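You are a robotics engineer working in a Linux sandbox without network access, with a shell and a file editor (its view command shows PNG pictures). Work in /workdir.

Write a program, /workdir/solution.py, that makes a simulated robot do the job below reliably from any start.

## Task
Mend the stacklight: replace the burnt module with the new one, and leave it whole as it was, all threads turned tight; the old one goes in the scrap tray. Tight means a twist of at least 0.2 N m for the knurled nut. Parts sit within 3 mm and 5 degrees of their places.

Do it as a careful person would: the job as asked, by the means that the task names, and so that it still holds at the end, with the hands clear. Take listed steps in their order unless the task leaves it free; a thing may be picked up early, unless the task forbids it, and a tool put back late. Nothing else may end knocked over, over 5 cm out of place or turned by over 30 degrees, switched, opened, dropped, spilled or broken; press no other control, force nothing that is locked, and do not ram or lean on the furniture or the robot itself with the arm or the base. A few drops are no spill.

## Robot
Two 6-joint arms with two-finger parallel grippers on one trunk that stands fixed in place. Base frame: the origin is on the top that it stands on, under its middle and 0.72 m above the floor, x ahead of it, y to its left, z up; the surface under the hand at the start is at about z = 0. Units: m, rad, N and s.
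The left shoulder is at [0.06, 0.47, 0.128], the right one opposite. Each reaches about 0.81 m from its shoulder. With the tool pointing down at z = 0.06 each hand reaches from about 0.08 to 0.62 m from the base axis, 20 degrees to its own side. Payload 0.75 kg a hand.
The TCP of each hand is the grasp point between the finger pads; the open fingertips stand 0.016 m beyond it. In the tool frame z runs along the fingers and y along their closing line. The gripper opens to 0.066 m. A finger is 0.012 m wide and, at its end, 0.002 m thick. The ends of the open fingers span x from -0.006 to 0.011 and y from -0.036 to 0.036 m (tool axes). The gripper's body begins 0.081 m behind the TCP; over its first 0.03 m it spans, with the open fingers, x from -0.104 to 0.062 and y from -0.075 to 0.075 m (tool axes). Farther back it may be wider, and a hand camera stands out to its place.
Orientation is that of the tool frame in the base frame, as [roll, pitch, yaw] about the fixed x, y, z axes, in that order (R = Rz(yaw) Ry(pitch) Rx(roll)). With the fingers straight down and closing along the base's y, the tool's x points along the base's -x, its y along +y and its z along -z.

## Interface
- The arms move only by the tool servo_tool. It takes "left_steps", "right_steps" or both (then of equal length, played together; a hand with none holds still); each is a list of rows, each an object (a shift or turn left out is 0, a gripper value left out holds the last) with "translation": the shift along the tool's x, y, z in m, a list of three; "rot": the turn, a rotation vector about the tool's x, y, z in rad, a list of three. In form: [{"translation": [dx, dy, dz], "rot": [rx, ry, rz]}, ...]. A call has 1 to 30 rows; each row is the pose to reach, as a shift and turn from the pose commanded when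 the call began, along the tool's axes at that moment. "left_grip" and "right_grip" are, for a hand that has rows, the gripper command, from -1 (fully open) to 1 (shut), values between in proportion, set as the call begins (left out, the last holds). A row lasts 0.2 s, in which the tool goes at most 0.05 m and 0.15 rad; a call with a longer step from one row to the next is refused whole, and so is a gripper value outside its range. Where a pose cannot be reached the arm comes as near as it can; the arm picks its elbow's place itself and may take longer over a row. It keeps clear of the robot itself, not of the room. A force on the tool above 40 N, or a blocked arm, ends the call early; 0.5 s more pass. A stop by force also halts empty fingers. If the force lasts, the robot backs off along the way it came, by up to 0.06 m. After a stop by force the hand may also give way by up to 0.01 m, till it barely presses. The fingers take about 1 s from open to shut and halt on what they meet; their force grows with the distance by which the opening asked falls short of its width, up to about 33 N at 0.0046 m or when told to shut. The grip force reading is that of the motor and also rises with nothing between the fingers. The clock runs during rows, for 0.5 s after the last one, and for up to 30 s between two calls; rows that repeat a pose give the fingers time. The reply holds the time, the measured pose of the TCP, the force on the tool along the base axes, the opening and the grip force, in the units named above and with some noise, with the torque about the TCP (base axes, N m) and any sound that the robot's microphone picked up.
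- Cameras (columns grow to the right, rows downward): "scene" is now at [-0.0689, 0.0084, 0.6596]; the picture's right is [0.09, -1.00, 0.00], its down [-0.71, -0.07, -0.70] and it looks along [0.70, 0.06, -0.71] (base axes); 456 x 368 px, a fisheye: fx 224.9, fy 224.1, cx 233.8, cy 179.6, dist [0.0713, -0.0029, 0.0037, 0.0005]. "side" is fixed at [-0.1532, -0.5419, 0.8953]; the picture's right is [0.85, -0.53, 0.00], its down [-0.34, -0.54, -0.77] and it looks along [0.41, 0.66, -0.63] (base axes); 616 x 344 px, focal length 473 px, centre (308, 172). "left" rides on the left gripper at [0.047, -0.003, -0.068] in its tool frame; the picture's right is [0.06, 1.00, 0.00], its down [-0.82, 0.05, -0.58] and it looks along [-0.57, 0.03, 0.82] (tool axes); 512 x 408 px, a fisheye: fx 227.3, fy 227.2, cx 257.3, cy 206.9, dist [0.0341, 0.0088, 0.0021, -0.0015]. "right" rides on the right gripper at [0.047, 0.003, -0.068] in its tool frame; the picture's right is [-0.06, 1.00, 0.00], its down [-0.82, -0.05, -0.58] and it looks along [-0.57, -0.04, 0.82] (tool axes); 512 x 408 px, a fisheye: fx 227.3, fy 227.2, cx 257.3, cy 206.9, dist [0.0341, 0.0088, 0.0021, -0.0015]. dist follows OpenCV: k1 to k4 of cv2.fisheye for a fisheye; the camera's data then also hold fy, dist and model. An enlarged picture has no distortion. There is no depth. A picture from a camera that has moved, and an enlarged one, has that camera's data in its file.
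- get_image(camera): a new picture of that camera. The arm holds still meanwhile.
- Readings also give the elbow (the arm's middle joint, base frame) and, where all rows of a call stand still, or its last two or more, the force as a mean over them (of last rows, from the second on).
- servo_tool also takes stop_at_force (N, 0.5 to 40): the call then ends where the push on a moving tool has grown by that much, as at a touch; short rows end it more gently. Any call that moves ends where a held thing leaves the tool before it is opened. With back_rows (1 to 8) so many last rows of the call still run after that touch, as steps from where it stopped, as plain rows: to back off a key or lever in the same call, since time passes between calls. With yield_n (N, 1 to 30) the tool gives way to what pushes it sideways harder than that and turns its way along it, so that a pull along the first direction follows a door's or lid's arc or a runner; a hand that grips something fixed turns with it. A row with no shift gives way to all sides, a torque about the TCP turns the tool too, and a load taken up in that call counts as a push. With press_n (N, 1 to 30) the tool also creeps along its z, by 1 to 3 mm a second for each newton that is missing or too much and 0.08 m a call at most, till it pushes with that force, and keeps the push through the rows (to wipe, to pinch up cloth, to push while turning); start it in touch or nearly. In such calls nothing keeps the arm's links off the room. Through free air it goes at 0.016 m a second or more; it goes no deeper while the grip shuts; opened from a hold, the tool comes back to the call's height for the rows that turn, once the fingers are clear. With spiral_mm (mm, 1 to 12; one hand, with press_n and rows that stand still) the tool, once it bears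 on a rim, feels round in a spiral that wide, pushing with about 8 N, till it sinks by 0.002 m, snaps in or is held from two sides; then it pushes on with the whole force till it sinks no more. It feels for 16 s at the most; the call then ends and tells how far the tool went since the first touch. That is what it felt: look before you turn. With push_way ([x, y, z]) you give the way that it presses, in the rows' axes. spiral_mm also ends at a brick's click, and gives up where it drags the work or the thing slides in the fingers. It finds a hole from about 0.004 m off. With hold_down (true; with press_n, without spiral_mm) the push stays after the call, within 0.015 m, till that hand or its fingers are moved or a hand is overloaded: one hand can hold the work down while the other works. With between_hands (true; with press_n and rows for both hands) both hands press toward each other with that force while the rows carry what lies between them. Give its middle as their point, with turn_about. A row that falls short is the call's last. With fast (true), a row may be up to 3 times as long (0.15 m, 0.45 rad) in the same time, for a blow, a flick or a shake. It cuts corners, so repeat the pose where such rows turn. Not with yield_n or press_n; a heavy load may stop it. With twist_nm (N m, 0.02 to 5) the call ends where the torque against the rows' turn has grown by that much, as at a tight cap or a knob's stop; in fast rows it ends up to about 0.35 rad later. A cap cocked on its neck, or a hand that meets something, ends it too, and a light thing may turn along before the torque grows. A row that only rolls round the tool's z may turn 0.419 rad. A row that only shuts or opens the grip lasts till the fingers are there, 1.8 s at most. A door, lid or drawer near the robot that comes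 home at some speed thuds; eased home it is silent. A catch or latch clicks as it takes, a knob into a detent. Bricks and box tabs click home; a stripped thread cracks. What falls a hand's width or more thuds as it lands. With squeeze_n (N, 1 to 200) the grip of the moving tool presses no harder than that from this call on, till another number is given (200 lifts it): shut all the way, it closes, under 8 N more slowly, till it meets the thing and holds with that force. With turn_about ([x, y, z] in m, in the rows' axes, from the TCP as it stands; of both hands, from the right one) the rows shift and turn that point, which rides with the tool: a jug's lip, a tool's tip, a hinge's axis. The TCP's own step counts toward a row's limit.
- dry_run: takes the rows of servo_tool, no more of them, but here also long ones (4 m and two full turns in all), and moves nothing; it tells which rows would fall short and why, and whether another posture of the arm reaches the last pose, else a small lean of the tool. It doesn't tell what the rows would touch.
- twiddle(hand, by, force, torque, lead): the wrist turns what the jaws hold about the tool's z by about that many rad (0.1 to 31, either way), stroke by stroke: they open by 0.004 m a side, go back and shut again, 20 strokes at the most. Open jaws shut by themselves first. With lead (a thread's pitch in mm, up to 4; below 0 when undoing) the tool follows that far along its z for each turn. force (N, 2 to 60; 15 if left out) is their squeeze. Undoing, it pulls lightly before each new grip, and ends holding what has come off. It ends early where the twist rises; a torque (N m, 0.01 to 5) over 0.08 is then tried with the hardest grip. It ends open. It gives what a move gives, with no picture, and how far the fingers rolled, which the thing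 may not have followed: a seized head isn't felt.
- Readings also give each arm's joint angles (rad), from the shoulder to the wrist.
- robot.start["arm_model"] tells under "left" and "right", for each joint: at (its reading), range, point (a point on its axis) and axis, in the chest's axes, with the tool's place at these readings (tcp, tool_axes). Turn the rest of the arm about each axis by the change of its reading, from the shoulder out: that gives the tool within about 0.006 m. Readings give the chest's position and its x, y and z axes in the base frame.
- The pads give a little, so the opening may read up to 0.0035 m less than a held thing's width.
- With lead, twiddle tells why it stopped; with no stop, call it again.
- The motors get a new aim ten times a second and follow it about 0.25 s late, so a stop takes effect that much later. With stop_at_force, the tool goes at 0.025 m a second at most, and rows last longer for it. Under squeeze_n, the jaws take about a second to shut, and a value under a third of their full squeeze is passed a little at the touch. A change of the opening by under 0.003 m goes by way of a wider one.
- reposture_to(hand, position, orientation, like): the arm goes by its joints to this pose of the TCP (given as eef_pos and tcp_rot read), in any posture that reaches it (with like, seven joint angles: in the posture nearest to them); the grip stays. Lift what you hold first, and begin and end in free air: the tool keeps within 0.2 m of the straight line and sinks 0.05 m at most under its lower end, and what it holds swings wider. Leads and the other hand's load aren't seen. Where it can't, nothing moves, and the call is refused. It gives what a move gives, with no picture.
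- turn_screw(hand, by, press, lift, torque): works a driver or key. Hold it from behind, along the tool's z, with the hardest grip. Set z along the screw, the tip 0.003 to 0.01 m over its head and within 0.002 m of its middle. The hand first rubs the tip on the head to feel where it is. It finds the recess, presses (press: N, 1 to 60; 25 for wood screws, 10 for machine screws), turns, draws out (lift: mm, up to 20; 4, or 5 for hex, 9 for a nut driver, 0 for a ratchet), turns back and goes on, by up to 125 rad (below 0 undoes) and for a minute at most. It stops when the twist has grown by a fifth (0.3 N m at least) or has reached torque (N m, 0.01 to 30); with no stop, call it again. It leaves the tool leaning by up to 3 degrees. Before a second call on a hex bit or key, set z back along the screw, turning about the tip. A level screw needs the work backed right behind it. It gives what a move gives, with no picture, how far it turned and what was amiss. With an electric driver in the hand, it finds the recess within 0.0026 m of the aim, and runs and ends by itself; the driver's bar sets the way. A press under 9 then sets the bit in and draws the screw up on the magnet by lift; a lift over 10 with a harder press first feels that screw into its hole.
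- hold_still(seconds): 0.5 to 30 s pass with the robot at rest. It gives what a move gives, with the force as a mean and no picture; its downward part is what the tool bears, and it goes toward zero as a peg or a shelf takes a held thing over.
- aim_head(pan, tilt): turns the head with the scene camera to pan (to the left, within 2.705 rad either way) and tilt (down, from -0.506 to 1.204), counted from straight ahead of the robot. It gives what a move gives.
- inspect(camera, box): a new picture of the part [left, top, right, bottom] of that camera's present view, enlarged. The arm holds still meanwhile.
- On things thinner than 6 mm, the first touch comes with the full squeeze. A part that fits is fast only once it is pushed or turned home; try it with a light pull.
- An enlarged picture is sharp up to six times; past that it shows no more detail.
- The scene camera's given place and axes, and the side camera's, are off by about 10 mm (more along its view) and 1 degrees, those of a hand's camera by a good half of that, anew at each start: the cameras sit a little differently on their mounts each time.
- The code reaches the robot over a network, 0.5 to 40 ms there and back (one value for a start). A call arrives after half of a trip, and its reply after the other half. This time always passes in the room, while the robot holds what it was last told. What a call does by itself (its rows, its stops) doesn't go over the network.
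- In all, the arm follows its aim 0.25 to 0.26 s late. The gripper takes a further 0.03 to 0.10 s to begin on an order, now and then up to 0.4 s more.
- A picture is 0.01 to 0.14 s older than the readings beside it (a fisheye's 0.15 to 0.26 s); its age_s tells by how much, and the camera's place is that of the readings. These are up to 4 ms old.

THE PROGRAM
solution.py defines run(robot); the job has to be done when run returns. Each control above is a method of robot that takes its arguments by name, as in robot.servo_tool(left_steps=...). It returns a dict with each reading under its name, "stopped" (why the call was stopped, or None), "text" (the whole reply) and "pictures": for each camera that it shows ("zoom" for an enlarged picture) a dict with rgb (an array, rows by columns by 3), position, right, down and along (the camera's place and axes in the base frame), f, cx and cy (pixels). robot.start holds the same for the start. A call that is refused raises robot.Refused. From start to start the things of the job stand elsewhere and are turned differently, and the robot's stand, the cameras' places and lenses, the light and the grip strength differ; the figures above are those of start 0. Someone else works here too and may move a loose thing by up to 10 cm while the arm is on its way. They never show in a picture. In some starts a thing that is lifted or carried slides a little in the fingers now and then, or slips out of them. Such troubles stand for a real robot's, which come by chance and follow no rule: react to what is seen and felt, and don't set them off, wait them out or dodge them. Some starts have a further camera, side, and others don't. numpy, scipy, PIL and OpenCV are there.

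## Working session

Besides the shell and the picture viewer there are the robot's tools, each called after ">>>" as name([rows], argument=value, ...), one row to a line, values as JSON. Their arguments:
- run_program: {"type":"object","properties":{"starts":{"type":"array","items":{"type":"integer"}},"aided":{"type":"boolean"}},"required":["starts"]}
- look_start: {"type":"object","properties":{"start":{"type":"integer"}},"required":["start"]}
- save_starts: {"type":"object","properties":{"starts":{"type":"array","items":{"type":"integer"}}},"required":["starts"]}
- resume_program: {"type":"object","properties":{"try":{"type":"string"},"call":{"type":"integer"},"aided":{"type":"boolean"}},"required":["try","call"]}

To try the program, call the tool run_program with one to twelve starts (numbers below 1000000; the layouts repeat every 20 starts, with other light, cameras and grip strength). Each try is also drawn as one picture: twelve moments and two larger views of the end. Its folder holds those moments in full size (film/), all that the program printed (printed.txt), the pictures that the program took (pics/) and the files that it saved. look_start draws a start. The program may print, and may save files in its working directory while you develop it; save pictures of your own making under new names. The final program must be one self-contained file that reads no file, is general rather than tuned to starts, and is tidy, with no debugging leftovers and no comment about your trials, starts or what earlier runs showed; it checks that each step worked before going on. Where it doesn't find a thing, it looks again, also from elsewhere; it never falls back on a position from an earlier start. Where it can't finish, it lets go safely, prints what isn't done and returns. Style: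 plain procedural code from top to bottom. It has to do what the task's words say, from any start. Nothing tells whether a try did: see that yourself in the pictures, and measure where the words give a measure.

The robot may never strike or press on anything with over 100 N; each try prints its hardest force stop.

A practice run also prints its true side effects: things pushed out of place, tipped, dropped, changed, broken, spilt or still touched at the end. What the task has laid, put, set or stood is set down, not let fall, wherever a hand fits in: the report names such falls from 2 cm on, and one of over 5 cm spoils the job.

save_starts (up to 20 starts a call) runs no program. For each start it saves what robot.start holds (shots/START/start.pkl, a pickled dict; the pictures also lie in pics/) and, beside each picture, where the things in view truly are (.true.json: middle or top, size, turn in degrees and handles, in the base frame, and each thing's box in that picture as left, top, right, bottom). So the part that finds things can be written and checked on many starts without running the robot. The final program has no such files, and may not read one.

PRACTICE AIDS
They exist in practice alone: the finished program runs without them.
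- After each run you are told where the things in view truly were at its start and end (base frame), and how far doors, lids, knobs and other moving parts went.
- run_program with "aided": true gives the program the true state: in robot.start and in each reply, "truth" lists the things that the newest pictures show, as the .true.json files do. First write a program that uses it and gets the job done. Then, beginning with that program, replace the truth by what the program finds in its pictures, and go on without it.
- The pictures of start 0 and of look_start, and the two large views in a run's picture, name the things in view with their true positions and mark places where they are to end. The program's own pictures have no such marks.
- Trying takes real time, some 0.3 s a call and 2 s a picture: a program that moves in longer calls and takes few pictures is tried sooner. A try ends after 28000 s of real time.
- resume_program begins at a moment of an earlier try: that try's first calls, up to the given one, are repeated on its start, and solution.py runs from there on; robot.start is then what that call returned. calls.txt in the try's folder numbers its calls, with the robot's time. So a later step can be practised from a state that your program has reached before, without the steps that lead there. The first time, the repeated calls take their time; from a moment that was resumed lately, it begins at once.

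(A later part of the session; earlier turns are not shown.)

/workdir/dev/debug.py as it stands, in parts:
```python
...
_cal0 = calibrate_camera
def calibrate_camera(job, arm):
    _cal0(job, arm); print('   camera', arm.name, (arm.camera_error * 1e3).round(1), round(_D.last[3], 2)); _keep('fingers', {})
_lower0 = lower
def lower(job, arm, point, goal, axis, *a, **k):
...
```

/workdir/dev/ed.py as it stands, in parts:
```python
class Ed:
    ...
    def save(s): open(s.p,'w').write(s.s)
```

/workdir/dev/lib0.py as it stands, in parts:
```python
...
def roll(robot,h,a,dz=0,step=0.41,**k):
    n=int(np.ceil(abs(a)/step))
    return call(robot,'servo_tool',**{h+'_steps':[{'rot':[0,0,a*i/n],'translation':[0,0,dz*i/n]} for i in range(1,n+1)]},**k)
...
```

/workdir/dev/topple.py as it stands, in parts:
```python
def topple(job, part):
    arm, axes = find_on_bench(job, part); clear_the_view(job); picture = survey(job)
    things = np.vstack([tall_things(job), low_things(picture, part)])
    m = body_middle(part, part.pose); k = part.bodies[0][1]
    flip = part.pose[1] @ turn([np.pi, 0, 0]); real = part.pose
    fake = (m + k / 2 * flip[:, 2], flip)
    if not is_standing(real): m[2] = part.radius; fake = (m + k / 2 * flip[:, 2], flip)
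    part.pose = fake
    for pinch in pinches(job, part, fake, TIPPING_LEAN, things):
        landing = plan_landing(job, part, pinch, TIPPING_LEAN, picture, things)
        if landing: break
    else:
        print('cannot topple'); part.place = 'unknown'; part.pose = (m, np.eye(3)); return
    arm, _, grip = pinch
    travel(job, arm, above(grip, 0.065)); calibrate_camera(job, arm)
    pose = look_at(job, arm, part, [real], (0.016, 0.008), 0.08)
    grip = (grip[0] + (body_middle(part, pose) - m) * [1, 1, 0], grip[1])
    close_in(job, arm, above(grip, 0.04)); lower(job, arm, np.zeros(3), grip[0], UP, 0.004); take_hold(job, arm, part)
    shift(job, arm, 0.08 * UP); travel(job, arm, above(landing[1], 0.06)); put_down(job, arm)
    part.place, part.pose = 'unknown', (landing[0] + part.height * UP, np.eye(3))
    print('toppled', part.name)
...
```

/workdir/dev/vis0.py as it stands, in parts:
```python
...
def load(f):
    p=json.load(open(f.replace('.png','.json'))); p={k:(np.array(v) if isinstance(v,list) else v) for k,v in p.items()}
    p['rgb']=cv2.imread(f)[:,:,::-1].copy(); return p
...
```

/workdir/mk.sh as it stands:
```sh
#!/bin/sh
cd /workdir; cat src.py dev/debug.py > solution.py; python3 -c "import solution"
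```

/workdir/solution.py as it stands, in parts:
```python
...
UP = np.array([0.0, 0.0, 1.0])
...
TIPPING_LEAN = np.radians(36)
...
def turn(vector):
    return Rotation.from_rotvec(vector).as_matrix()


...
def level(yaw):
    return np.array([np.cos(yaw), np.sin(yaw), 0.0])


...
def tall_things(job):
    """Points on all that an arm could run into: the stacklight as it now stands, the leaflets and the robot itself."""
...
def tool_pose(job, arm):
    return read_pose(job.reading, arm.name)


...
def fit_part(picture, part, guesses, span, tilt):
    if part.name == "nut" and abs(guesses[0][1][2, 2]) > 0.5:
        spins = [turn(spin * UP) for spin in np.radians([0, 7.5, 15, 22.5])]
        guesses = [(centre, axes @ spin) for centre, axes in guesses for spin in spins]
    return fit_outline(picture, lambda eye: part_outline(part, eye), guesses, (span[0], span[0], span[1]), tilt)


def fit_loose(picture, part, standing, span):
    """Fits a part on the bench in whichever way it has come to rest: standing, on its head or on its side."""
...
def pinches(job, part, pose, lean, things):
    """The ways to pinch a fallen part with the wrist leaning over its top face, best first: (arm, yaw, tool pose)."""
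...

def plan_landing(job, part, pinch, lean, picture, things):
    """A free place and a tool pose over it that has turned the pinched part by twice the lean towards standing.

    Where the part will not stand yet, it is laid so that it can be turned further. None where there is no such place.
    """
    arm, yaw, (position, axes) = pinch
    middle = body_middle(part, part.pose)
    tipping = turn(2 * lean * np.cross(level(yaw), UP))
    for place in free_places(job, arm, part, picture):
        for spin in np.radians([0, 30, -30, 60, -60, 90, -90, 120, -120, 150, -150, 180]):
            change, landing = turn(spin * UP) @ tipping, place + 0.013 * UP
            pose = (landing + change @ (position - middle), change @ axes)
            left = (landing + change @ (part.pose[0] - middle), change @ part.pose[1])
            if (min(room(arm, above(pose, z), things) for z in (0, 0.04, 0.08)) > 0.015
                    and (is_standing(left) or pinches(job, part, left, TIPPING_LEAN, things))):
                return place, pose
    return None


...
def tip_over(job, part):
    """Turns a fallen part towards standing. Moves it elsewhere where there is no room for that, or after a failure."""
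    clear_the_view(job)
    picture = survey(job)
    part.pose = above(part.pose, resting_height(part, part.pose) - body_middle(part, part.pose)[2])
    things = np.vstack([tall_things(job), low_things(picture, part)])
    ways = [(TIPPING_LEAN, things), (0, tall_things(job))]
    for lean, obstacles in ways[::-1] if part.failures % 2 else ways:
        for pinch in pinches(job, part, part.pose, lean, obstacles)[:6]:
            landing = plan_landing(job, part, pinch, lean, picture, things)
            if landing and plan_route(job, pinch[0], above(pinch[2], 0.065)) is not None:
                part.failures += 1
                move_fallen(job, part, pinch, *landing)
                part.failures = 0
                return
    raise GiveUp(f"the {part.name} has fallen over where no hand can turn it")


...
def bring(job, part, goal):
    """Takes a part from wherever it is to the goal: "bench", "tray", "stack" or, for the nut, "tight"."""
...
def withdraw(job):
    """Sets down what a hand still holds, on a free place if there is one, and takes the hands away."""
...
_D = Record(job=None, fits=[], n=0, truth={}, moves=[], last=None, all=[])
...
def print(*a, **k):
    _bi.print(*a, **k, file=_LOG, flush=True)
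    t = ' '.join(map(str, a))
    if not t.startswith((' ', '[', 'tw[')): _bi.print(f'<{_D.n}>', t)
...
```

```bash
cd /workdir && grep -l "out of reach, appr" runs/0[2-3]*/log.txt; grep -h "STOP" runs/0{29,30,31}*/log.txt | sed 's/^ *\[[0-9]*\] t=[0-9.]* //; s/[0-9.]\+/#/g' | cut -c1-200 | sort | uniq -c | sort -rn | head -20; sed -n 786,792p src.py
```

```text
runs/021_start9/log.txt
runs/022_start8/log.txt
runs/023_start9/log.txt
runs/028_start9/log.txt
runs/029_start9/log.txt
runs/030_start9/log.txt
runs/031_start29/log.txt
runs/031_start35/log.txt
     25 STOP None ["left hand out of reach, approached as far as the arm can: row # (row #: the arm would meet the robot's body; short by # m and # rad)"]
      8 tw[#:#] tw[#:#] tw[-#:#]    [#] t=# STOP stopped in row # (left hand): the torque grew by the amount asked; the commanded pose is now the measured one []
      3 STOP None ['right hand out of reach, approached as far as the arm can: row # (row #: the arm is stretched; short by # m and # rad)']
      3 STOP None ['left hand out of reach, approached as far as the arm can: row # (row #: joint # at its end (# is at the shoulder); short by # m and # rad)']
      2 tw[-#:#]    [#] t=# STOP stopped in row # (right hand): the torque grew by the amount asked; the commanded pose is now the measured one []
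      2 STOP stopped in row # (left hand): it sank and bears again, or is held from two sides; the commanded pose is now the measured one ['the left tool went since the first touch: [#, -#, -#]']
      1 tw[#:#] tw[#:#] tw[-#:#] tw[-#:#] tw[-#:#]    [#] t=# STOP stopped in row # (left hand): the torque grew by the amount asked; the commanded pose is now the measured one []
      1 tw[#:#] tw[#:#] tw[-#:#] tw[-#:#]    [#] t=# STOP stopped in row # (left hand): the torque grew by the amount asked; the commanded pose is now the measured one []
      1 STOP stopped in row # (left hand): the force on the tool passed its limit at # N (the readings are from after the stop); the commanded pose is now the measured one []
      1 STOP stopped in row # (left hand): it sank and bears again, or is held from two sides; the commanded pose is now the measured one ['the left tool went since the first touch: [-#, #, -#]']
      1 STOP None ['the left tool went since the first touch: [#, -#, -#]']
    centre, axes = guesses[0]
    rim = [centre + ((part.radius + span[0]) * circle(12) - below * UP) @ axes.T + rise * UP
           for rise in (-span[1], span[1]) for below in (0, part.height)]
    picture = hand_picture(job, arm, np.vstack(rim))
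    pose, support = fit_loose(picture, part, guesses[0], span) if loose else fit_part(picture, part, guesses, span, tilt)
    has_face = part.name != "nut" and arm.held is None and is_standing(pose)
    if support < 0.6 or (has_face and not has_its_colour(picture, part, pose)):
```

```bash
cd /workdir && for r in 029_start9 030_start9 031_start29 031_start35; do echo == $r; grep -B2 -A2 "out of reach, appr" runs/$r/log.txt | grep -v "robot's body" | cut -c1-230 | head -24; done
```

```text
== 029_start9
[170] t=276.7 nut_comes_off
   -> True
   [175] t=280.8 STOP None ['right hand out of reach, approached as far as the arm can: row 4 (row 4: the arm is stretched; short by 0.005 m and 0.0 rad)']
   [177] look nut q=0.96 d=[0.5 0.3 0.1] tilt=[ 1.4 -0.9] hand=[-1.6 -0.1  4.3] true [0.319, -0.013, 0.247] yaw 53.0 tilt 0 err [-1.1 -1.   4.2]
[178] t=285.5 park right nut
== 030_start9
[163] t=267.1 nut_comes_off
   -> True
   [168] t=271.2 STOP None ['right hand out of reach, approached as far as the arm can: row 4 (row 4: the arm is stretched; short by 0.003 m and 0.0 rad)']
   [170] look nut q=0.98 d=[0.4 0.5 0.2] tilt=[ 1.9 -0.4] hand=[-1.5 -0.2  4.6] true [0.32, -0.013, 0.249] yaw -37.0 tilt 1 err [ 0.1 -0.5  3.1]
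[171] t=275.1 park right nut
== 031_start29
[144] t=243.1 nut_comes_off
   -> True
   [149] t=247.1 STOP None ['right hand out of reach, approached as far as the arm can: row 3 (row 3: the arm is stretched; short by 0.009 m and 0.0 rad)']
   [151] look nut q=0.97 d=[ 0.9  0.5 -0.1] tilt=[2.5 0.4] hand=[-1.4 -0.1  4.2] true [0.317, -0.012, 0.24] yaw -47.0 tilt 2 err [ 0.9 -1.2  4.3]
[152] t=251.1 park right nut
== 031_start35
   [467] look nut q=0.91 d=[11.8 10.5 -2.2] tilt=[-57.    5.8] hand=[-34.3 -12.7  63.4] true [0.1, 0.266, 0.013] yaw 78.0 tilt 90 err [ 3.4 20.9 -2.4]
   [470] look nut q=0.92 d=[ 3.9 -1.7  0.9] tilt=[-56.7   7.9] hand=[-15.8   0.8  28. ] true [0.1, 0.266, 0.013] yaw 78.0 tilt 90 err [ 7.2 18.8 -1.3]
   [473-476] lower f0=0.0 lead=14.5 off=[ 0.2  0.1 27.4] F=[-0.6, -0.4, 4.7]
Setback: the fingers met something on the way to the nut.
--
   [488] look nut q=0.90 d=[12.2 10.6 -3.1] tilt=[-57.    5.9] hand=[-42.6 -12.5  76. ] true [0.1, 0.266, 0.013] yaw 78.0 tilt 90 err [ 2.  21.9 -3. ]
   [491] look nut q=0.89 d=[ 5.2 -2.6  1.9] tilt=[-56.7   7.9] hand=[-13.7   1.1  26.9] true [0.1, 0.266, 0.013] yaw 78.0 tilt 90 err [ 7.2 18.9 -0.8]
   [494-497] lower f0=-4.0 lead=15.3 off=[-0.2 -0.1 27. ] F=[-1.5, -1.1, 2.6]
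Setback: the fingers met something on the way to the nut.
--
   [509] look nut q=0.89 d=[13.  11.6 -3.6] tilt=[-56.9   6.1] hand=[-49.6 -14.1  87.8] true [0.1, 0.266, 0.013] yaw 78.0 tilt 90 err [ 1.1 22.5 -3.6]
   [512] look nut q=0.93 d=[ 6.2 -4.5  0.8] tilt=[-57.1   3.8] hand=[-13.3   3.7  29.2] true [0.1, 0.266, 0.013] yaw 78.0 tilt 90 err [ 7.3 18.4 -2.1]
   [515-518] lower f0=3.1 lead=14.3 off=[ 1.3  1.  27.2] F=[1.2, 1.1, 3.4]
Setback: the fingers met something on the way to the nut.
--
   [530] look nut q=0.91 d=[13.1  9.9 -6.4] tilt=[-57.    5.4] hand=[-60.6  -9.8  99.6] true [0.1, 0.266, 0.013] yaw 78.0 tilt 90 err [ 0.8 22.9 -6.3]
   [533] look nut q=0.91 d=[ 6.6 -4.4  1.3] tilt=[-57.1   4. ] hand=[-13.4   4.   29.2] true [0.1, 0.266, 0.013] yaw 78.0 tilt 90 err [ 7.1 18.6 -1.7]
   [536-539] lower f0=0.7 lead=14.4 off=[ 0.5 -0.1 27. ] F=[-1.2, 1.6, 4.5]
Setback: the fingers met something on the way to the nut.
--
   [551] look nut q=0.88 d=[14.1 11.6 -6.3] tilt=[-56.9   6. ] hand=[-67.5  -9.9 110.4] true [0.1, 0.266, 0.013] yaw 78.0 tilt 90 err [-0.1 23.3 -6.2]
   [554] look nut q=0.86 d=[ 7.4 -4.6  3.9] tilt=[-57.1   4.2] hand=[-12.2   1.7  26.4] true [0.1, 0.266, 0.013] yaw 78.0 tilt 90 err [ 7.  18.9  1.5]
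   [557-560] lower f0=-2.5 lead=12.8 off=[-0.3 -0.5 25. ] F=[-0.2, 1.1, 5.5]
Setback: the fingers met something on the way to the nut.
```

```bash
cd /workdir && python3 - <<'E'
from dev.ed import Ed
e=Ed()
e.sub('''        arm.aim = tool_pose(job, arm) if job.reading["stopped"] else batch[-1]
''','''        fell_short = job.reading["stopped"] or "out of reach" in job.reading["text"]
        arm.aim = tool_pose(job, arm) if fell_short else batch[-1]
''')
e.sub('''    pose, support = fit_loose(picture, part, guesses[0], span) if loose else fit_part(picture, part, guesses, span, tilt)
''','''    if loose:
        pose, support = fit_loose(picture, part, guesses[0], span)
    else:
        pose, support = fit_part(picture, part, guesses, span, tilt)
''')
e.save()
E
cat > dev/res35.py <<'E'

def _run0(robot):
    job = _pk.load(open('/workdir/runs/031_start35/job.pkl', 'rb'))
    job.robot, job.reading = robot, robot.start
    _D.job = job
    for arm in job.arms.values():
        arm.aim, arm.held = tool_pose(job, arm), None
    for p in job.parts.values(): p.failures = 0
    nut = job.parts['nut']; nut.place = 'unknown'; nut.pose = (np.array([0.1, 0.265, 0.022]), np.eye(3))
    try:
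        bring(job, nut, 'tight'); print('mended')
    except GiveUp as t: print('gave up', t)
    withdraw(job)
E
./mk.sh; cat dev/res35.py >> solution.py; python3 -c "import solution"
```

```text
(no output)
```

>>> resume_program(try="031_start35", call=457, aided=true)

```text
start 35: the program ran to its end; ended at 518 s after 2 calls; force stops 0; side effects: none; picture: runs/034_start35/film.png
truly, at the start (base frame, m): green module middle [0.266, 0.19, 0.086], turned -90.0 degrees; new module middle [0.198, 0.198, 0.016], turned -143.0 degrees; red module middle [0.266, 0.19, 0.15], turned -90.0 degrees; buzzer module middle [0.266, 0.19, 0.177], turned -90.0 degrees; stacklight cover middle [0.266, 0.19, 0.193], turned -90.0 degrees; knurled nut middle [0.266, 0.19, 0.21], turned -90.0 degrees; burnt module middle [0.266, 0.19, 0.118], turned -90.0 degrees; scrap tray top [0.325, 0.077, 0.004], turned 4.0 degrees; thumb nut middle [0.216, -0.38, 0.011], turned -90.0 degrees; flanged bush middle [0.241, -0.298, 0.018], turned -90.0 degrees; flanged bush middle [0.241, -0.242, 0.018], turned -90.0 degrees; gear set leaflet middle [0.615, -0.44, 0.133], turned -90.0 degrees; ring gear middle [0.386, -0.22, 0.012], turned -90.0 degrees; flanged bush middle [0.241, -0.186, 0.018], turned -90.0 degrees; stacklight leaflet middle [0.52, 0.129, 0.133], turned -90.0 degrees
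truly, at the end (base frame, m): green module middle [0.266, 0.19, 0.086], turned -90.0 degrees; new module middle [0.265, 0.19, 0.118], turned 1.0 degrees; red module middle [0.265, 0.19, 0.15], turned -120.0 degrees; buzzer module middle [0.265, 0.19, 0.177], turned -86.0 degrees; stacklight cover middle [0.265, 0.19, 0.194], turned -91.0 degrees; knurled nut middle [0.061, 0.292, 0.013], turned 18.0 degrees; burnt module middle [0.325, 0.079, 0.02], turned -80.0 degrees; scrap tray top [0.325, 0.077, 0.004], turned 4.0 degrees; socket middle [0.016, 0.13, 0.014], turned -96.0 degrees; thumb nut middle [0.216, -0.38, 0.011], turned -90.0 degrees; scrap tray middle [0.325, 0.077, 0.018], turned 4.0 degrees; flanged bush middle [0.241, -0.298, 0.018], turned -90.0 degrees; flanged bush middle [0.241, -0.242, 0.018], turned -90.0 degrees; gear set leaflet middle [0.615, -0.44, 0.133], turned -90.0 degrees; ring gear middle [0.386, -0.22, 0.012], turned -90.0 degrees; flanged bush middle [0.241, -0.186, 0.018], turned -90.0 degrees
<2> Traceback (most recent call last):
  File "solution.py", line 1721, in run
    _run0(_Rob(robot))
    ~~~~~^^^^^^^^^^^^^
  File "solution.py", line 1738, in _run0
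    bring(job, nut, 'tight'); print('mended')
    ~~~~~^^^^^^^^^^^^^^^^^^^
  File "solution.py", line 1592, in bring
    next_move(job, part, goal)
    ~~~~~~~~~^^^^^^^^^^^^^^^^^
  File "solution.py", line 1573, in next_move
    pick_up(job, part)
    ~~~~~~~^^^^^^^^^^^
  File "solution.py", line 1707, in g
    r = f(job, *a, **k)
  File "solution.py", line 1185, in pick_up
    hover = find_on_bench(job, part)
  File "solution.py", line 1176, in find_on_bench
    hover = hover_over(job, part, picture)
  File "solution.py", line 1154, in hover_over
    calibrate_camera(job, arm)
    ~~~~~~~~~~~~~~~~^^^^^^^^^^
  File "solution.py", line 1696, in calibrate_camera
    _cal0(job, arm); print('   camera', arm.name, (arm.camera_error * 1e3).round(1), round(_D.last[3], 2)); _keep('fingers', {})
                                                                                           ~~~~~~~^^^
TypeError: 'NoneType' object is not subscriptable

<2> END t 517.7 calls 2
```

```bash
cd /workdir && python3 - <<'E'
from dev.ed import Ed
e=Ed('/workdir/dev/debug.py')
e.sub('''def calibrate_camera(job, arm):
''','''def calibrate_camera(job, arm):
    if arm.camera_error is not None: return
''')
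e.save()
E
./mk.sh; cat dev/res35.py >> solution.py; python3 -c "import solution"
```

```text
(no output)
```

>>> resume_program(try="031_start35", call=457, aided=true)

```text
start 35: the program ran to its end; ended at 542 s after 9 calls; force stops 0; side effects: none; picture: runs/035_start35/film.png
truly, at the start (base frame, m): green module middle [0.266, 0.19, 0.086], turned -90.0 degrees; new module middle [0.198, 0.198, 0.016], turned -143.0 degrees; red module middle [0.266, 0.19, 0.15], turned -90.0 degrees; buzzer module middle [0.266, 0.19, 0.177], turned -90.0 degrees; stacklight cover middle [0.266, 0.19, 0.193], turned -90.0 degrees; knurled nut middle [0.266, 0.19, 0.21], turned -90.0 degrees; burnt module middle [0.266, 0.19, 0.118], turned -90.0 degrees; scrap tray top [0.325, 0.077, 0.004], turned 4.0 degrees; thumb nut middle [0.216, -0.38, 0.011], turned -90.0 degrees; flanged bush middle [0.241, -0.298, 0.018], turned -90.0 degrees; flanged bush middle [0.241, -0.242, 0.018], turned -90.0 degrees; gear set leaflet middle [0.615, -0.44, 0.133], turned -90.0 degrees; ring gear middle [0.386, -0.22, 0.012], turned -90.0 degrees; flanged bush middle [0.241, -0.186, 0.018], turned -90.0 degrees; stacklight leaflet middle [0.52, 0.129, 0.133], turned -90.0 degrees
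truly, at the end (base frame, m): green module middle [0.266, 0.19, 0.086], turned -90.0 degrees; new module middle [0.265, 0.19, 0.118], turned 1.0 degrees; red module middle [0.265, 0.19, 0.15], turned -120.0 degrees; buzzer module middle [0.265, 0.19, 0.177], turned -86.0 degrees; stacklight cover middle [0.265, 0.19, 0.194], turned -91.0 degrees; knurled nut middle [0.061, 0.292, 0.013], turned 18.0 degrees; burnt module middle [0.325, 0.079, 0.02], turned -80.0 degrees; scrap tray top [0.325, 0.077, 0.004], turned 4.0 degrees; thumb nut middle [0.216, -0.38, 0.011], turned -90.0 degrees; flanged bush middle [0.241, -0.298, 0.018], turned -90.0 degrees; flanged bush middle [0.241, -0.242, 0.018], turned -90.0 degrees; gear set leaflet middle [0.615, -0.44, 0.133], turned -90.0 degrees; ring gear middle [0.386, -0.22, 0.012], turned -90.0 degrees; flanged bush middle [0.241, -0.186, 0.018], turned -90.0 degrees
<7> gave up the nut has fallen over where no hand can turn it
<9> END t 542.0 calls 9
```

```bash
cd /workdir && cut -c1-250 runs/035_start35/log.txt; ls runs/035_start35 runs/035_start35/pics
```

```text
[0] t=515.1 pick_up nut
   attitudes [0.56, 0.43, 0.76, 0.57] axis [-0.38  0.92  0.06]
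   [4] look nut q=0.76 d=[ 5.1 12.4 -3.8] tilt=[-21.8  52.9] hand=[-14.7   4.9  72.3] true [0.061, 0.292, 0.013] yaw 18.0 tilt 90 err [-7.7 13.2  4.5]
[4] t=518.3 tip_over nut
gave up the nut has fallen over where no hand can turn it
END t 542.0 calls 9
runs/035_start35:
calls.txt
dbg.pkl
film
film.png
job.pkl
log.txt
pics
printed.txt
solution.py

runs/035_start35/pics:
506_zoom.json
506_zoom.png
509_zoom.json
509_zoom.png
512_zoom.json
512_zoom.png
```

View /workdir/runs/035_start35/film.png

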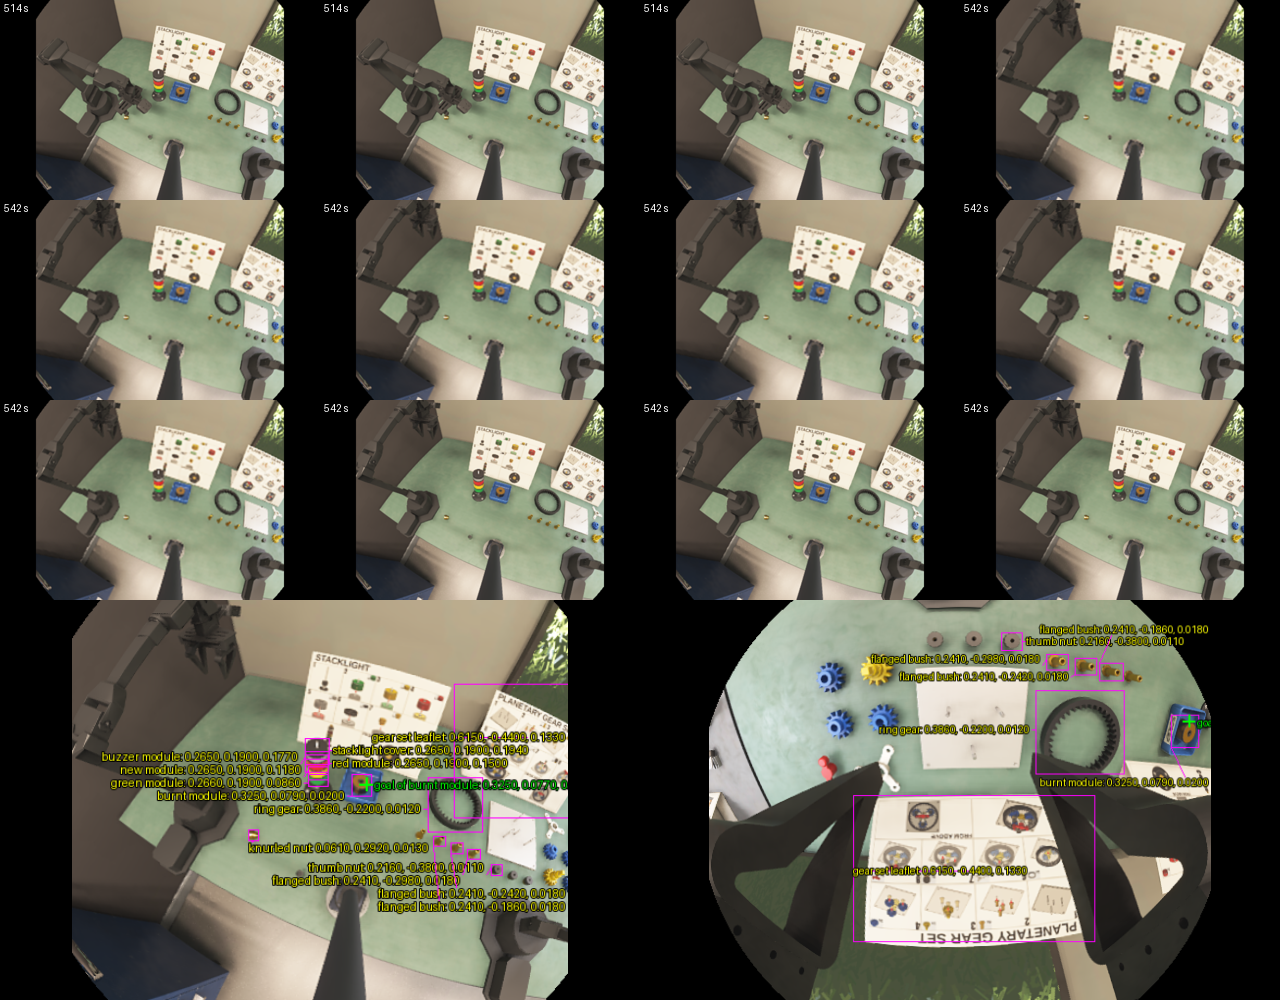

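```bash
cd /workdir && python3 - <<'E'
from dev.ed import Ed
e=Ed()
e.sub('''    ways = [(TIPPING_LEAN, things), (0, tall_things(job))]
    for lean, obstacles in ways[::-1] if part.failures % 2 else ways:
        for pinch in pinches(job, part, part.pose, lean, obstacles)[:6]:
            landing = plan_landing(job, part, pinch, lean, picture, things)
''','''    ways = [(TIPPING_LEAN, 2 * TIPPING_LEAN)] + [(share * TIPPING_LEAN, 0) for share in (0, -0.5, 0.5, -1, 1)]
    for lean, tip in np.roll(ways, -part.failures, axis=0):
        for pinch in pinches(job, part, part.pose, lean, things if lean else tall_things(job))[:6]:
            landing = plan_landing(job, part, pinch, tip, picture, things)
''')
e.sub('''def plan_landing(job, part, pinch, lean, picture, things):
    """A free place and a tool pose over it that has turned the pinched part by twice the lean towards standing.
''','''def plan_landing(job, part, pinch, tip, picture, things):
    """A free place and a tool pose over it that has turned the pinched part by the angle tip towards standing.
''')
e.sub('''turn(2 * lean * np.cross(level(yaw), UP))''','''turn(tip * np.cross(level(yaw), UP))''')
e.save()
e=Ed('/workdir/dev/topple.py')
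e.sub('pinch, TIPPING_LEAN, picture','pinch, 2 * TIPPING_LEAN, picture')
e.save()
E
./mk.sh; cat dev/res35.py >> solution.py; python3 -c "import solution"
```

```text
(no output)
```

>>> resume_program(try="031_start35", call=457, aided=true)

```text
start 35: the program ran to its end; ended at 1121 s after 294 calls; force stops 4, the hardest at 53 N; side effects: none; picture: runs/036_start35/film.png
truly, at the start (base frame, m): green module middle [0.266, 0.19, 0.086], turned -90.0 degrees; new module middle [0.198, 0.198, 0.016], turned -143.0 degrees; red module middle [0.266, 0.19, 0.15], turned -90.0 degrees; buzzer module middle [0.266, 0.19, 0.177], turned -90.0 degrees; stacklight cover middle [0.266, 0.19, 0.193], turned -90.0 degrees; knurled nut middle [0.266, 0.19, 0.21], turned -90.0 degrees; burnt module middle [0.266, 0.19, 0.118], turned -90.0 degrees; scrap tray top [0.325, 0.077, 0.004], turned 4.0 degrees; thumb nut middle [0.216, -0.38, 0.011], turned -90.0 degrees; flanged bush middle [0.241, -0.298, 0.018], turned -90.0 degrees; flanged bush middle [0.241, -0.242, 0.018], turned -90.0 degrees; gear set leaflet middle [0.615, -0.44, 0.133], turned -90.0 degrees; ring gear middle [0.386, -0.22, 0.012], turned -90.0 degrees; flanged bush middle [0.241, -0.186, 0.018], turned -90.0 degrees; stacklight leaflet middle [0.52, 0.129, 0.133], turned -90.0 degrees
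truly, at the end (base frame, m): green module middle [0.266, 0.19, 0.086], turned -90.0 degrees; new module middle [0.265, 0.19, 0.118], turned 1.0 degrees; red module middle [0.265, 0.19, 0.15], turned -120.0 degrees; buzzer module middle [0.265, 0.19, 0.177], turned -86.0 degrees; stacklight cover middle [0.265, 0.19, 0.194], turned -91.0 degrees; knurled nut middle [0.246, 0.305, 0.013], turned -176.0 degrees; burnt module middle [0.325, 0.079, 0.02], turned -80.0 degrees; scrap tray top [0.325, 0.077, 0.004], turned 4.0 degrees; thumb nut middle [0.216, -0.38, 0.011], turned -90.0 degrees; flanged bush middle [0.241, -0.298, 0.018], turned -90.0 degrees; flanged bush middle [0.241, -0.242, 0.018], turned -90.0 degrees; gear set leaflet middle [0.615, -0.44, 0.133], turned -90.0 degrees; ring gear middle [0.386, -0.22, 0.012], turned -90.0 degrees; flanged bush middle [0.241, -0.186, 0.018], turned -90.0 degrees
<87> Setback: the nut left the fingers.
<292> gave up the nut has fallen over where no hand can turn it
<294> END t 1121.0 calls 294
```

```bash
cd /workdir && cut -c1-230 runs/036_start35/log.txt | head -120
```

```text
[0] t=515.1 pick_up nut
   attitudes [0.59, 0.41, 0.77, 0.56] axis [-0.38  0.93 -0.05]
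   [4] look nut q=0.77 d=[ 5.2 11.8 -7.4] tilt=[-21.5  53. ] hand=[-16.2   5.7  75.4] true [0.061, 0.292, 0.013] yaw 18.0 tilt 90 err [-7.7 12.6  2.2]
[4] t=518.5 tip_over nut
[7] t=537.6 move_fallen nut
   [10] look nut q=0.90 d=[ 0.4 -3.1  7.2] tilt=[-20.2  53.6] hand=[-24.5   0.2  65.3] true [0.061, 0.292, 0.013] yaw 18.0 tilt 90 err [-7.5  9.4  6.4]
   [13] look nut q=0.86 d=[ 1.8 -2.1  4.3] tilt=[-22.2  52.8] hand=[-7.4  0.3 28. ] true [0.061, 0.292, 0.013] yaw 18.0 tilt 90 err [-5.5  7.6  7. ]
   [16-22] lower f0=0.3 lead=0.9 off=[ 0.4 -1.   3.5] F=[0.6, -2.3, 10.7]
[27] t=566.9 put_down left
   [28-33] lower f0=3.2 lead=5.9 off=[ 0.6 -0.7 22.4] F=[0.6, 3.2, 24.0]
[35] t=574.1 pick_up nut
   attitudes [0.52, 0.41, 0.71, 0.74] axis [-0.92 -0.39  0.09]
   [39] look nut q=0.74 d=[ -7.8 -15.3  -7.3] tilt=[-52.5 -22.3] hand=[ 2.3 -5.7 77.3] true [0.252, 0.326, 0.013] yaw 109.0 tilt 90 err [-7.7 -1.   0.7]
[39] t=578.1 tip_over nut
[42] t=600.7 move_fallen nut
   [46] look nut q=0.76 d=[ 0.2 16.7 -5.6] tilt=[-51.5 -24.4] hand=[-38.  -20.9  67.8] true [0.252, 0.326, 0.013] yaw 109.0 tilt 90 err [-7.7 16.1 -6.1]
   [49] look nut q=0.92 d=[6.1 2.  4.3] tilt=[-51.6 -24.8] hand=[-11.5   0.7  26.7] true [0.252, 0.326, 0.013] yaw 109.0 tilt 90 err [-1.7 17.8  1.9]
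   [52-59] lower f0=-3.2 lead=0.0 off=[ 0.2 -0.  -0.2] F=[0.3, -2.3, 4.3]
[64] t=633.4 put_down left
   [65-69] lower f0=3.4 lead=2.8 off=[ 0.2 -1.1 28.5] F=[-3.1, 3.7, 18.3]
[71] t=639.9 pick_up nut
   attitudes [0.99, 0.59] axis [ 0.05 -0.01  1.  ]
   [76] look nut q=0.99 d=[-21.7  -7.8   1.1] tilt=[ 3.  -0.6] hand=[-17.    6.6  74.9] true [0.131, 0.197, 0.011] yaw -87.0 tilt 0 err [-10.3   8.4   1.2]
   [79] look nut q=1.00 d=[5.  2.1 0.1] tilt=[ 2.2 -0.9] hand=[ 6.9 -3.1 24.4] true [0.131, 0.197, 0.011] yaw -87.0 tilt 0 err [-5.1 10.5  1.3]
   [80-85] lower f0=3.5 lead=0.0 off=[ 0.4 -0.1 -0.9] F=[0.4, -1.1, 4.2]
Setback: the nut left the fingers.
[87] t=665.7 regain_footing nut
[89] t=668.1 pick_up nut
   attitudes [0.52, 0.47, 0.81, 0.83] axis [-0.37 -0.92  0.12]
   [93] look nut q=0.83 d=[-0.6 -5.3 -3.6] tilt=[-21.4 -52.7] hand=[ 1.9  6.7 74.2] true [0.119, 0.183, 0.013] yaw -27.0 tilt 90 err [-8.4 10.8  4. ]
[93] t=672.2 tip_over nut
[97] t=701.8 move_fallen nut
   [100] look nut q=0.84 d=[ 0.2 -0.5 -0.2] tilt=[-21.6 -52.7] hand=[ 2.4 -1.4 77.5] true [0.119, 0.183, 0.013] yaw -27.0 tilt 90 err [-8.2 10.4 -0.5]
   [103] look nut q=0.92 d=[4.5 0.2 0.8] tilt=[-21.  -53.3] hand=[-1.3  3.2 34.8] true [0.119, 0.183, 0.013] yaw -27.0 tilt 90 err [-3.8 10.7  1.2]
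   [106-113] lower f0=0.3 lead=1.8 off=[ 0.1 -0.1  1. ] F=[-0.4, 2.3, 15.1]
[118] t=737.0 put_down left
   [119-124] lower f0=3.4 lead=1.5 off=[ 0.1 -0.1 17.9] F=[-0.5, 0.2, 10.0]
[126] t=744.2 pick_up nut
   attitudes [0.53, 0.45, 0.85, 0.86] axis [-0.14  0.99  0.06]
   [130] look nut q=0.86 d=[ 2.3 -3.  -3.4] tilt=[-8.1 56.6] hand=[-8.  -5.5 69.6] true [0.288, 0.31, 0.013] yaw -177.0 tilt 90 err [-6.1  0.2  4.9]
[130] t=748.4 tip_over nut
[133] t=767.7 move_fallen nut
   [136] look nut q=0.63 d=[ 7.2 -5.4  5.7] tilt=[-10.   56.4] hand=[48.2  6.9 54.9] true [0.288, 0.31, 0.013] yaw -177.0 tilt 90 err [ 1.4 -5.1  5.7]
   [139] look nut q=0.87 d=[2.7 3.2 2.1] tilt=[-7.5 56.8] hand=[27.5  2.7 23.4] true [0.288, 0.31, 0.013] yaw -177.0 tilt 90 err [ 4.2 -4.3  5.7]
   [142-148] lower f0=0.9 lead=1.3 off=[0.8 0.1 3.6] F=[0.3, 5.1, 13.6]
   [149] t=784.9 STOP stopped in row 1 (left hand): the force on the tool passed its limit at 50 N (the readings are from after the stop); the commanded pose is now the measured one []
[153] t=795.9 put_down left
   [154-160] lower f0=4.7 lead=5.8 off=[ 0.   0.4 17. ] F=[-2.7, 2.5, 22.1]
[162] t=803.9 pick_up nut
   attitudes [0.1, 0.06, 0.01, 0.02] axis [ 0.15 -0.    0.99]
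   [166] look nut q=0.10 REJECT d=[1.8 2.6 9.2] tilt=[ 8.6 -0. ] hand=[-7.   2.1 53.6] true [0.275, 0.308, 0.013] yaw -177.0 tilt 90 err [-131.9  -92.4    7.3]
   attitudes [0.51, 0.48, 0.83, 0.85] axis [-0.15  0.98  0.08]
   [170] look nut q=0.85 d=[ 4.2 -1.1 -4.8] tilt=[-8.8 56.4] hand=[-2.  -7.2 71.2] true [0.275, 0.308, 0.013] yaw -177.0 tilt 90 err [-6.1  1.1  3.3]
[170] t=837.0 tip_over nut
[173] t=854.6 move_fallen nut
   [176] look nut q=0.73 d=[ 7.3 -6.6  4.7] tilt=[-10.2  56.3] hand=[37.2  6.5 56.8] true [0.275, 0.308, 0.013] yaw -177.0 tilt 90 err [ 1.4 -5.5  4.7]
   [179] look nut q=0.89 d=[2.4 3.3 1.6] tilt=[-6.6 56.8] hand=[28.8  3.3 22.2] true [0.275, 0.308, 0.013] yaw -177.0 tilt 90 err [ 3.5 -4.   5.7]
   [182-188] lower f0=2.1 lead=0.7 off=[-0.  -0.3  3.9] F=[-2.1, 3.0, 12.4]
   [189] t=871.8 STOP stopped in row 1 (left hand): the force on the tool passed its limit at 53 N (the readings are from after the stop); the commanded pose is now the measured one []
[193] t=882.7 put_down left
   [194-199] lower f0=4.3 lead=2.2 off=[ 0.7  0.2 17.1] F=[-2.5, 0.0, 11.9]
[201] t=889.9 pick_up nut
   attitudes [0.11, 0.05, 0.01, 0.02] axis [0.13 0.   0.99]
   [205] look nut q=0.11 REJECT d=[-0.2  7.4 -3.8] tilt=[7.6 0.1] hand=[-9.4 -3.5 66.8] true [0.281, 0.307, 0.013] yaw -177.0 tilt 90 err [-139.7  -86.7   -5.7]
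   attitudes [0.51, 0.46, 0.84, 0.81] axis [-0.15  0.99  0.02]
   [209] look nut q=0.84 d=[ 3.6 -2.7 -4.9] tilt=[-8.5 56.6] hand=[-2.5 -7.3 72.3] true [0.281, 0.307, 0.013] yaw -177.0 tilt 90 err [-6.8  0.4  3.9]
[209] t=921.1 tip_over nut
[212] t=942.3 move_fallen nut
   [215] look nut q=0.75 d=[ 7.1 -6.1  5.3] tilt=[-5.9 56.9] hand=[38.   7.2 55.8] true [0.281, 0.307, 0.013] yaw -177.0 tilt 90 err [-0.2 -5.7  6.2]
   [218] look nut q=0.87 d=[1.9 4.3 2.2] tilt=[-6.4 56.8] hand=[29.8  3.2 22.6] true [0.281, 0.307, 0.013] yaw -177.0 tilt 90 err [ 2.5 -4.1  5.4]
   [221-227] lower f0=1.7 lead=2.1 off=[0.7 0.1 3.9] F=[-0.9, 2.9, 10.6]
   [228] t=959.6 STOP stopped in row 1 (left hand): the force on the tool passed its limit at 53 N (the readings are from after the stop); the commanded pose is now the measured one []
[232] t=970.5 put_down left
   [233-238] lower f0=4.2 lead=2.6 off=[-0.1 -0.4 17. ] F=[-1.4, -0.3, 11.8]
[240] t=977.2 pick_up nut
   attitudes [0.13, 0.08, 0.01, 0.01] axis [ 0.15 -0.    0.99]
   [244] look nut q=0.13 REJECT d=[ 0.9  2.4 -6.9] tilt=[ 8.7 -0.2] hand=[-11.2   1.1  69.6] true [0.263, 0.306, 0.013] yaw -176.0 tilt 90 err [-120.8  -90.6   -8.8]
   attitudes [0.53, 0.51, 0.85, 0.79] axis [-0.14  0.99 -0.03]
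   [248] look nut q=0.85 d=[ 3.9  0.3 -8.7] tilt=[-8.2 56.7] hand=[-2.6 -7.  75.6] true [0.263, 0.306, 0.013] yaw -176.0 tilt 90 err [-6.5  1.5  0.6]
[248] t=1005.3 tip_over nut
[251] t=1025.7 move_fallen nut
   [254] look nut q=0.79 d=[ 0.3 -4.2  1. ] tilt=[-8.1 56.7] hand=[25.1 -1.5 66.9] true [0.263, 0.306, 0.013] yaw -176.0 tilt 90 err [-6.2 -2.8  1.4]
   [257] look nut q=0.90 d=[2.8 2.2 0.2] tilt=[-8.5 56.6] hand=[21.5  3.9 32.8] true [0.263, 0.306, 0.013] yaw -176.0 tilt 90 err [-3.3 -0.5  1.5]
   [260-267] lower f0=3.9 lead=1.0 off=[0.3 0.  1. ] F=[0.4, 1.6, 13.2]
   [268] t=1043.6 STOP stopped in row 1 (left hand): the force on the tool passed its limit at 48 N (the readings are from after the stop); the commanded pose is now the measured one []
[271] t=1051.3 put_down left
   [272-278] lower f0=4.7 lead=4.6 off=[-0.6 -1.5 19.2] F=[-4.1, 3.5, 25.8]
[280] t=1059.2 pick_up nut
   attitudes [0.11, 0.09, 0.12, 0.09] axis [0.12 0.   0.99]
   [285] look nut q=0.11 REJECT d=[ 7.9  1.9 -7.3] tilt=[6.9 0. ] hand=[-6.8 -0.  77.3] true [0.246, 0.305, 0.013] yaw -176.0 tilt 90 err [ -96.4 -108.1   -9.2]
   attitudes [0.54, 0.47, 0.72, 0.7] axis [-0.13  0.99 -0.07]
   [289] look nut q=0.72 d=[ 1.4 -5.2 -6. ] tilt=[-7.6 56.6] hand=[-5.1 -2.5 73.7] true [0.246, 0.305, 0.013] yaw -176.0 tilt 90 err [-7.2 -0.   3.7]
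[289] t=1094.9 tip_over nut
gave up the nut has fallen over where no hand can turn it
END t 1121.0 calls 294
```

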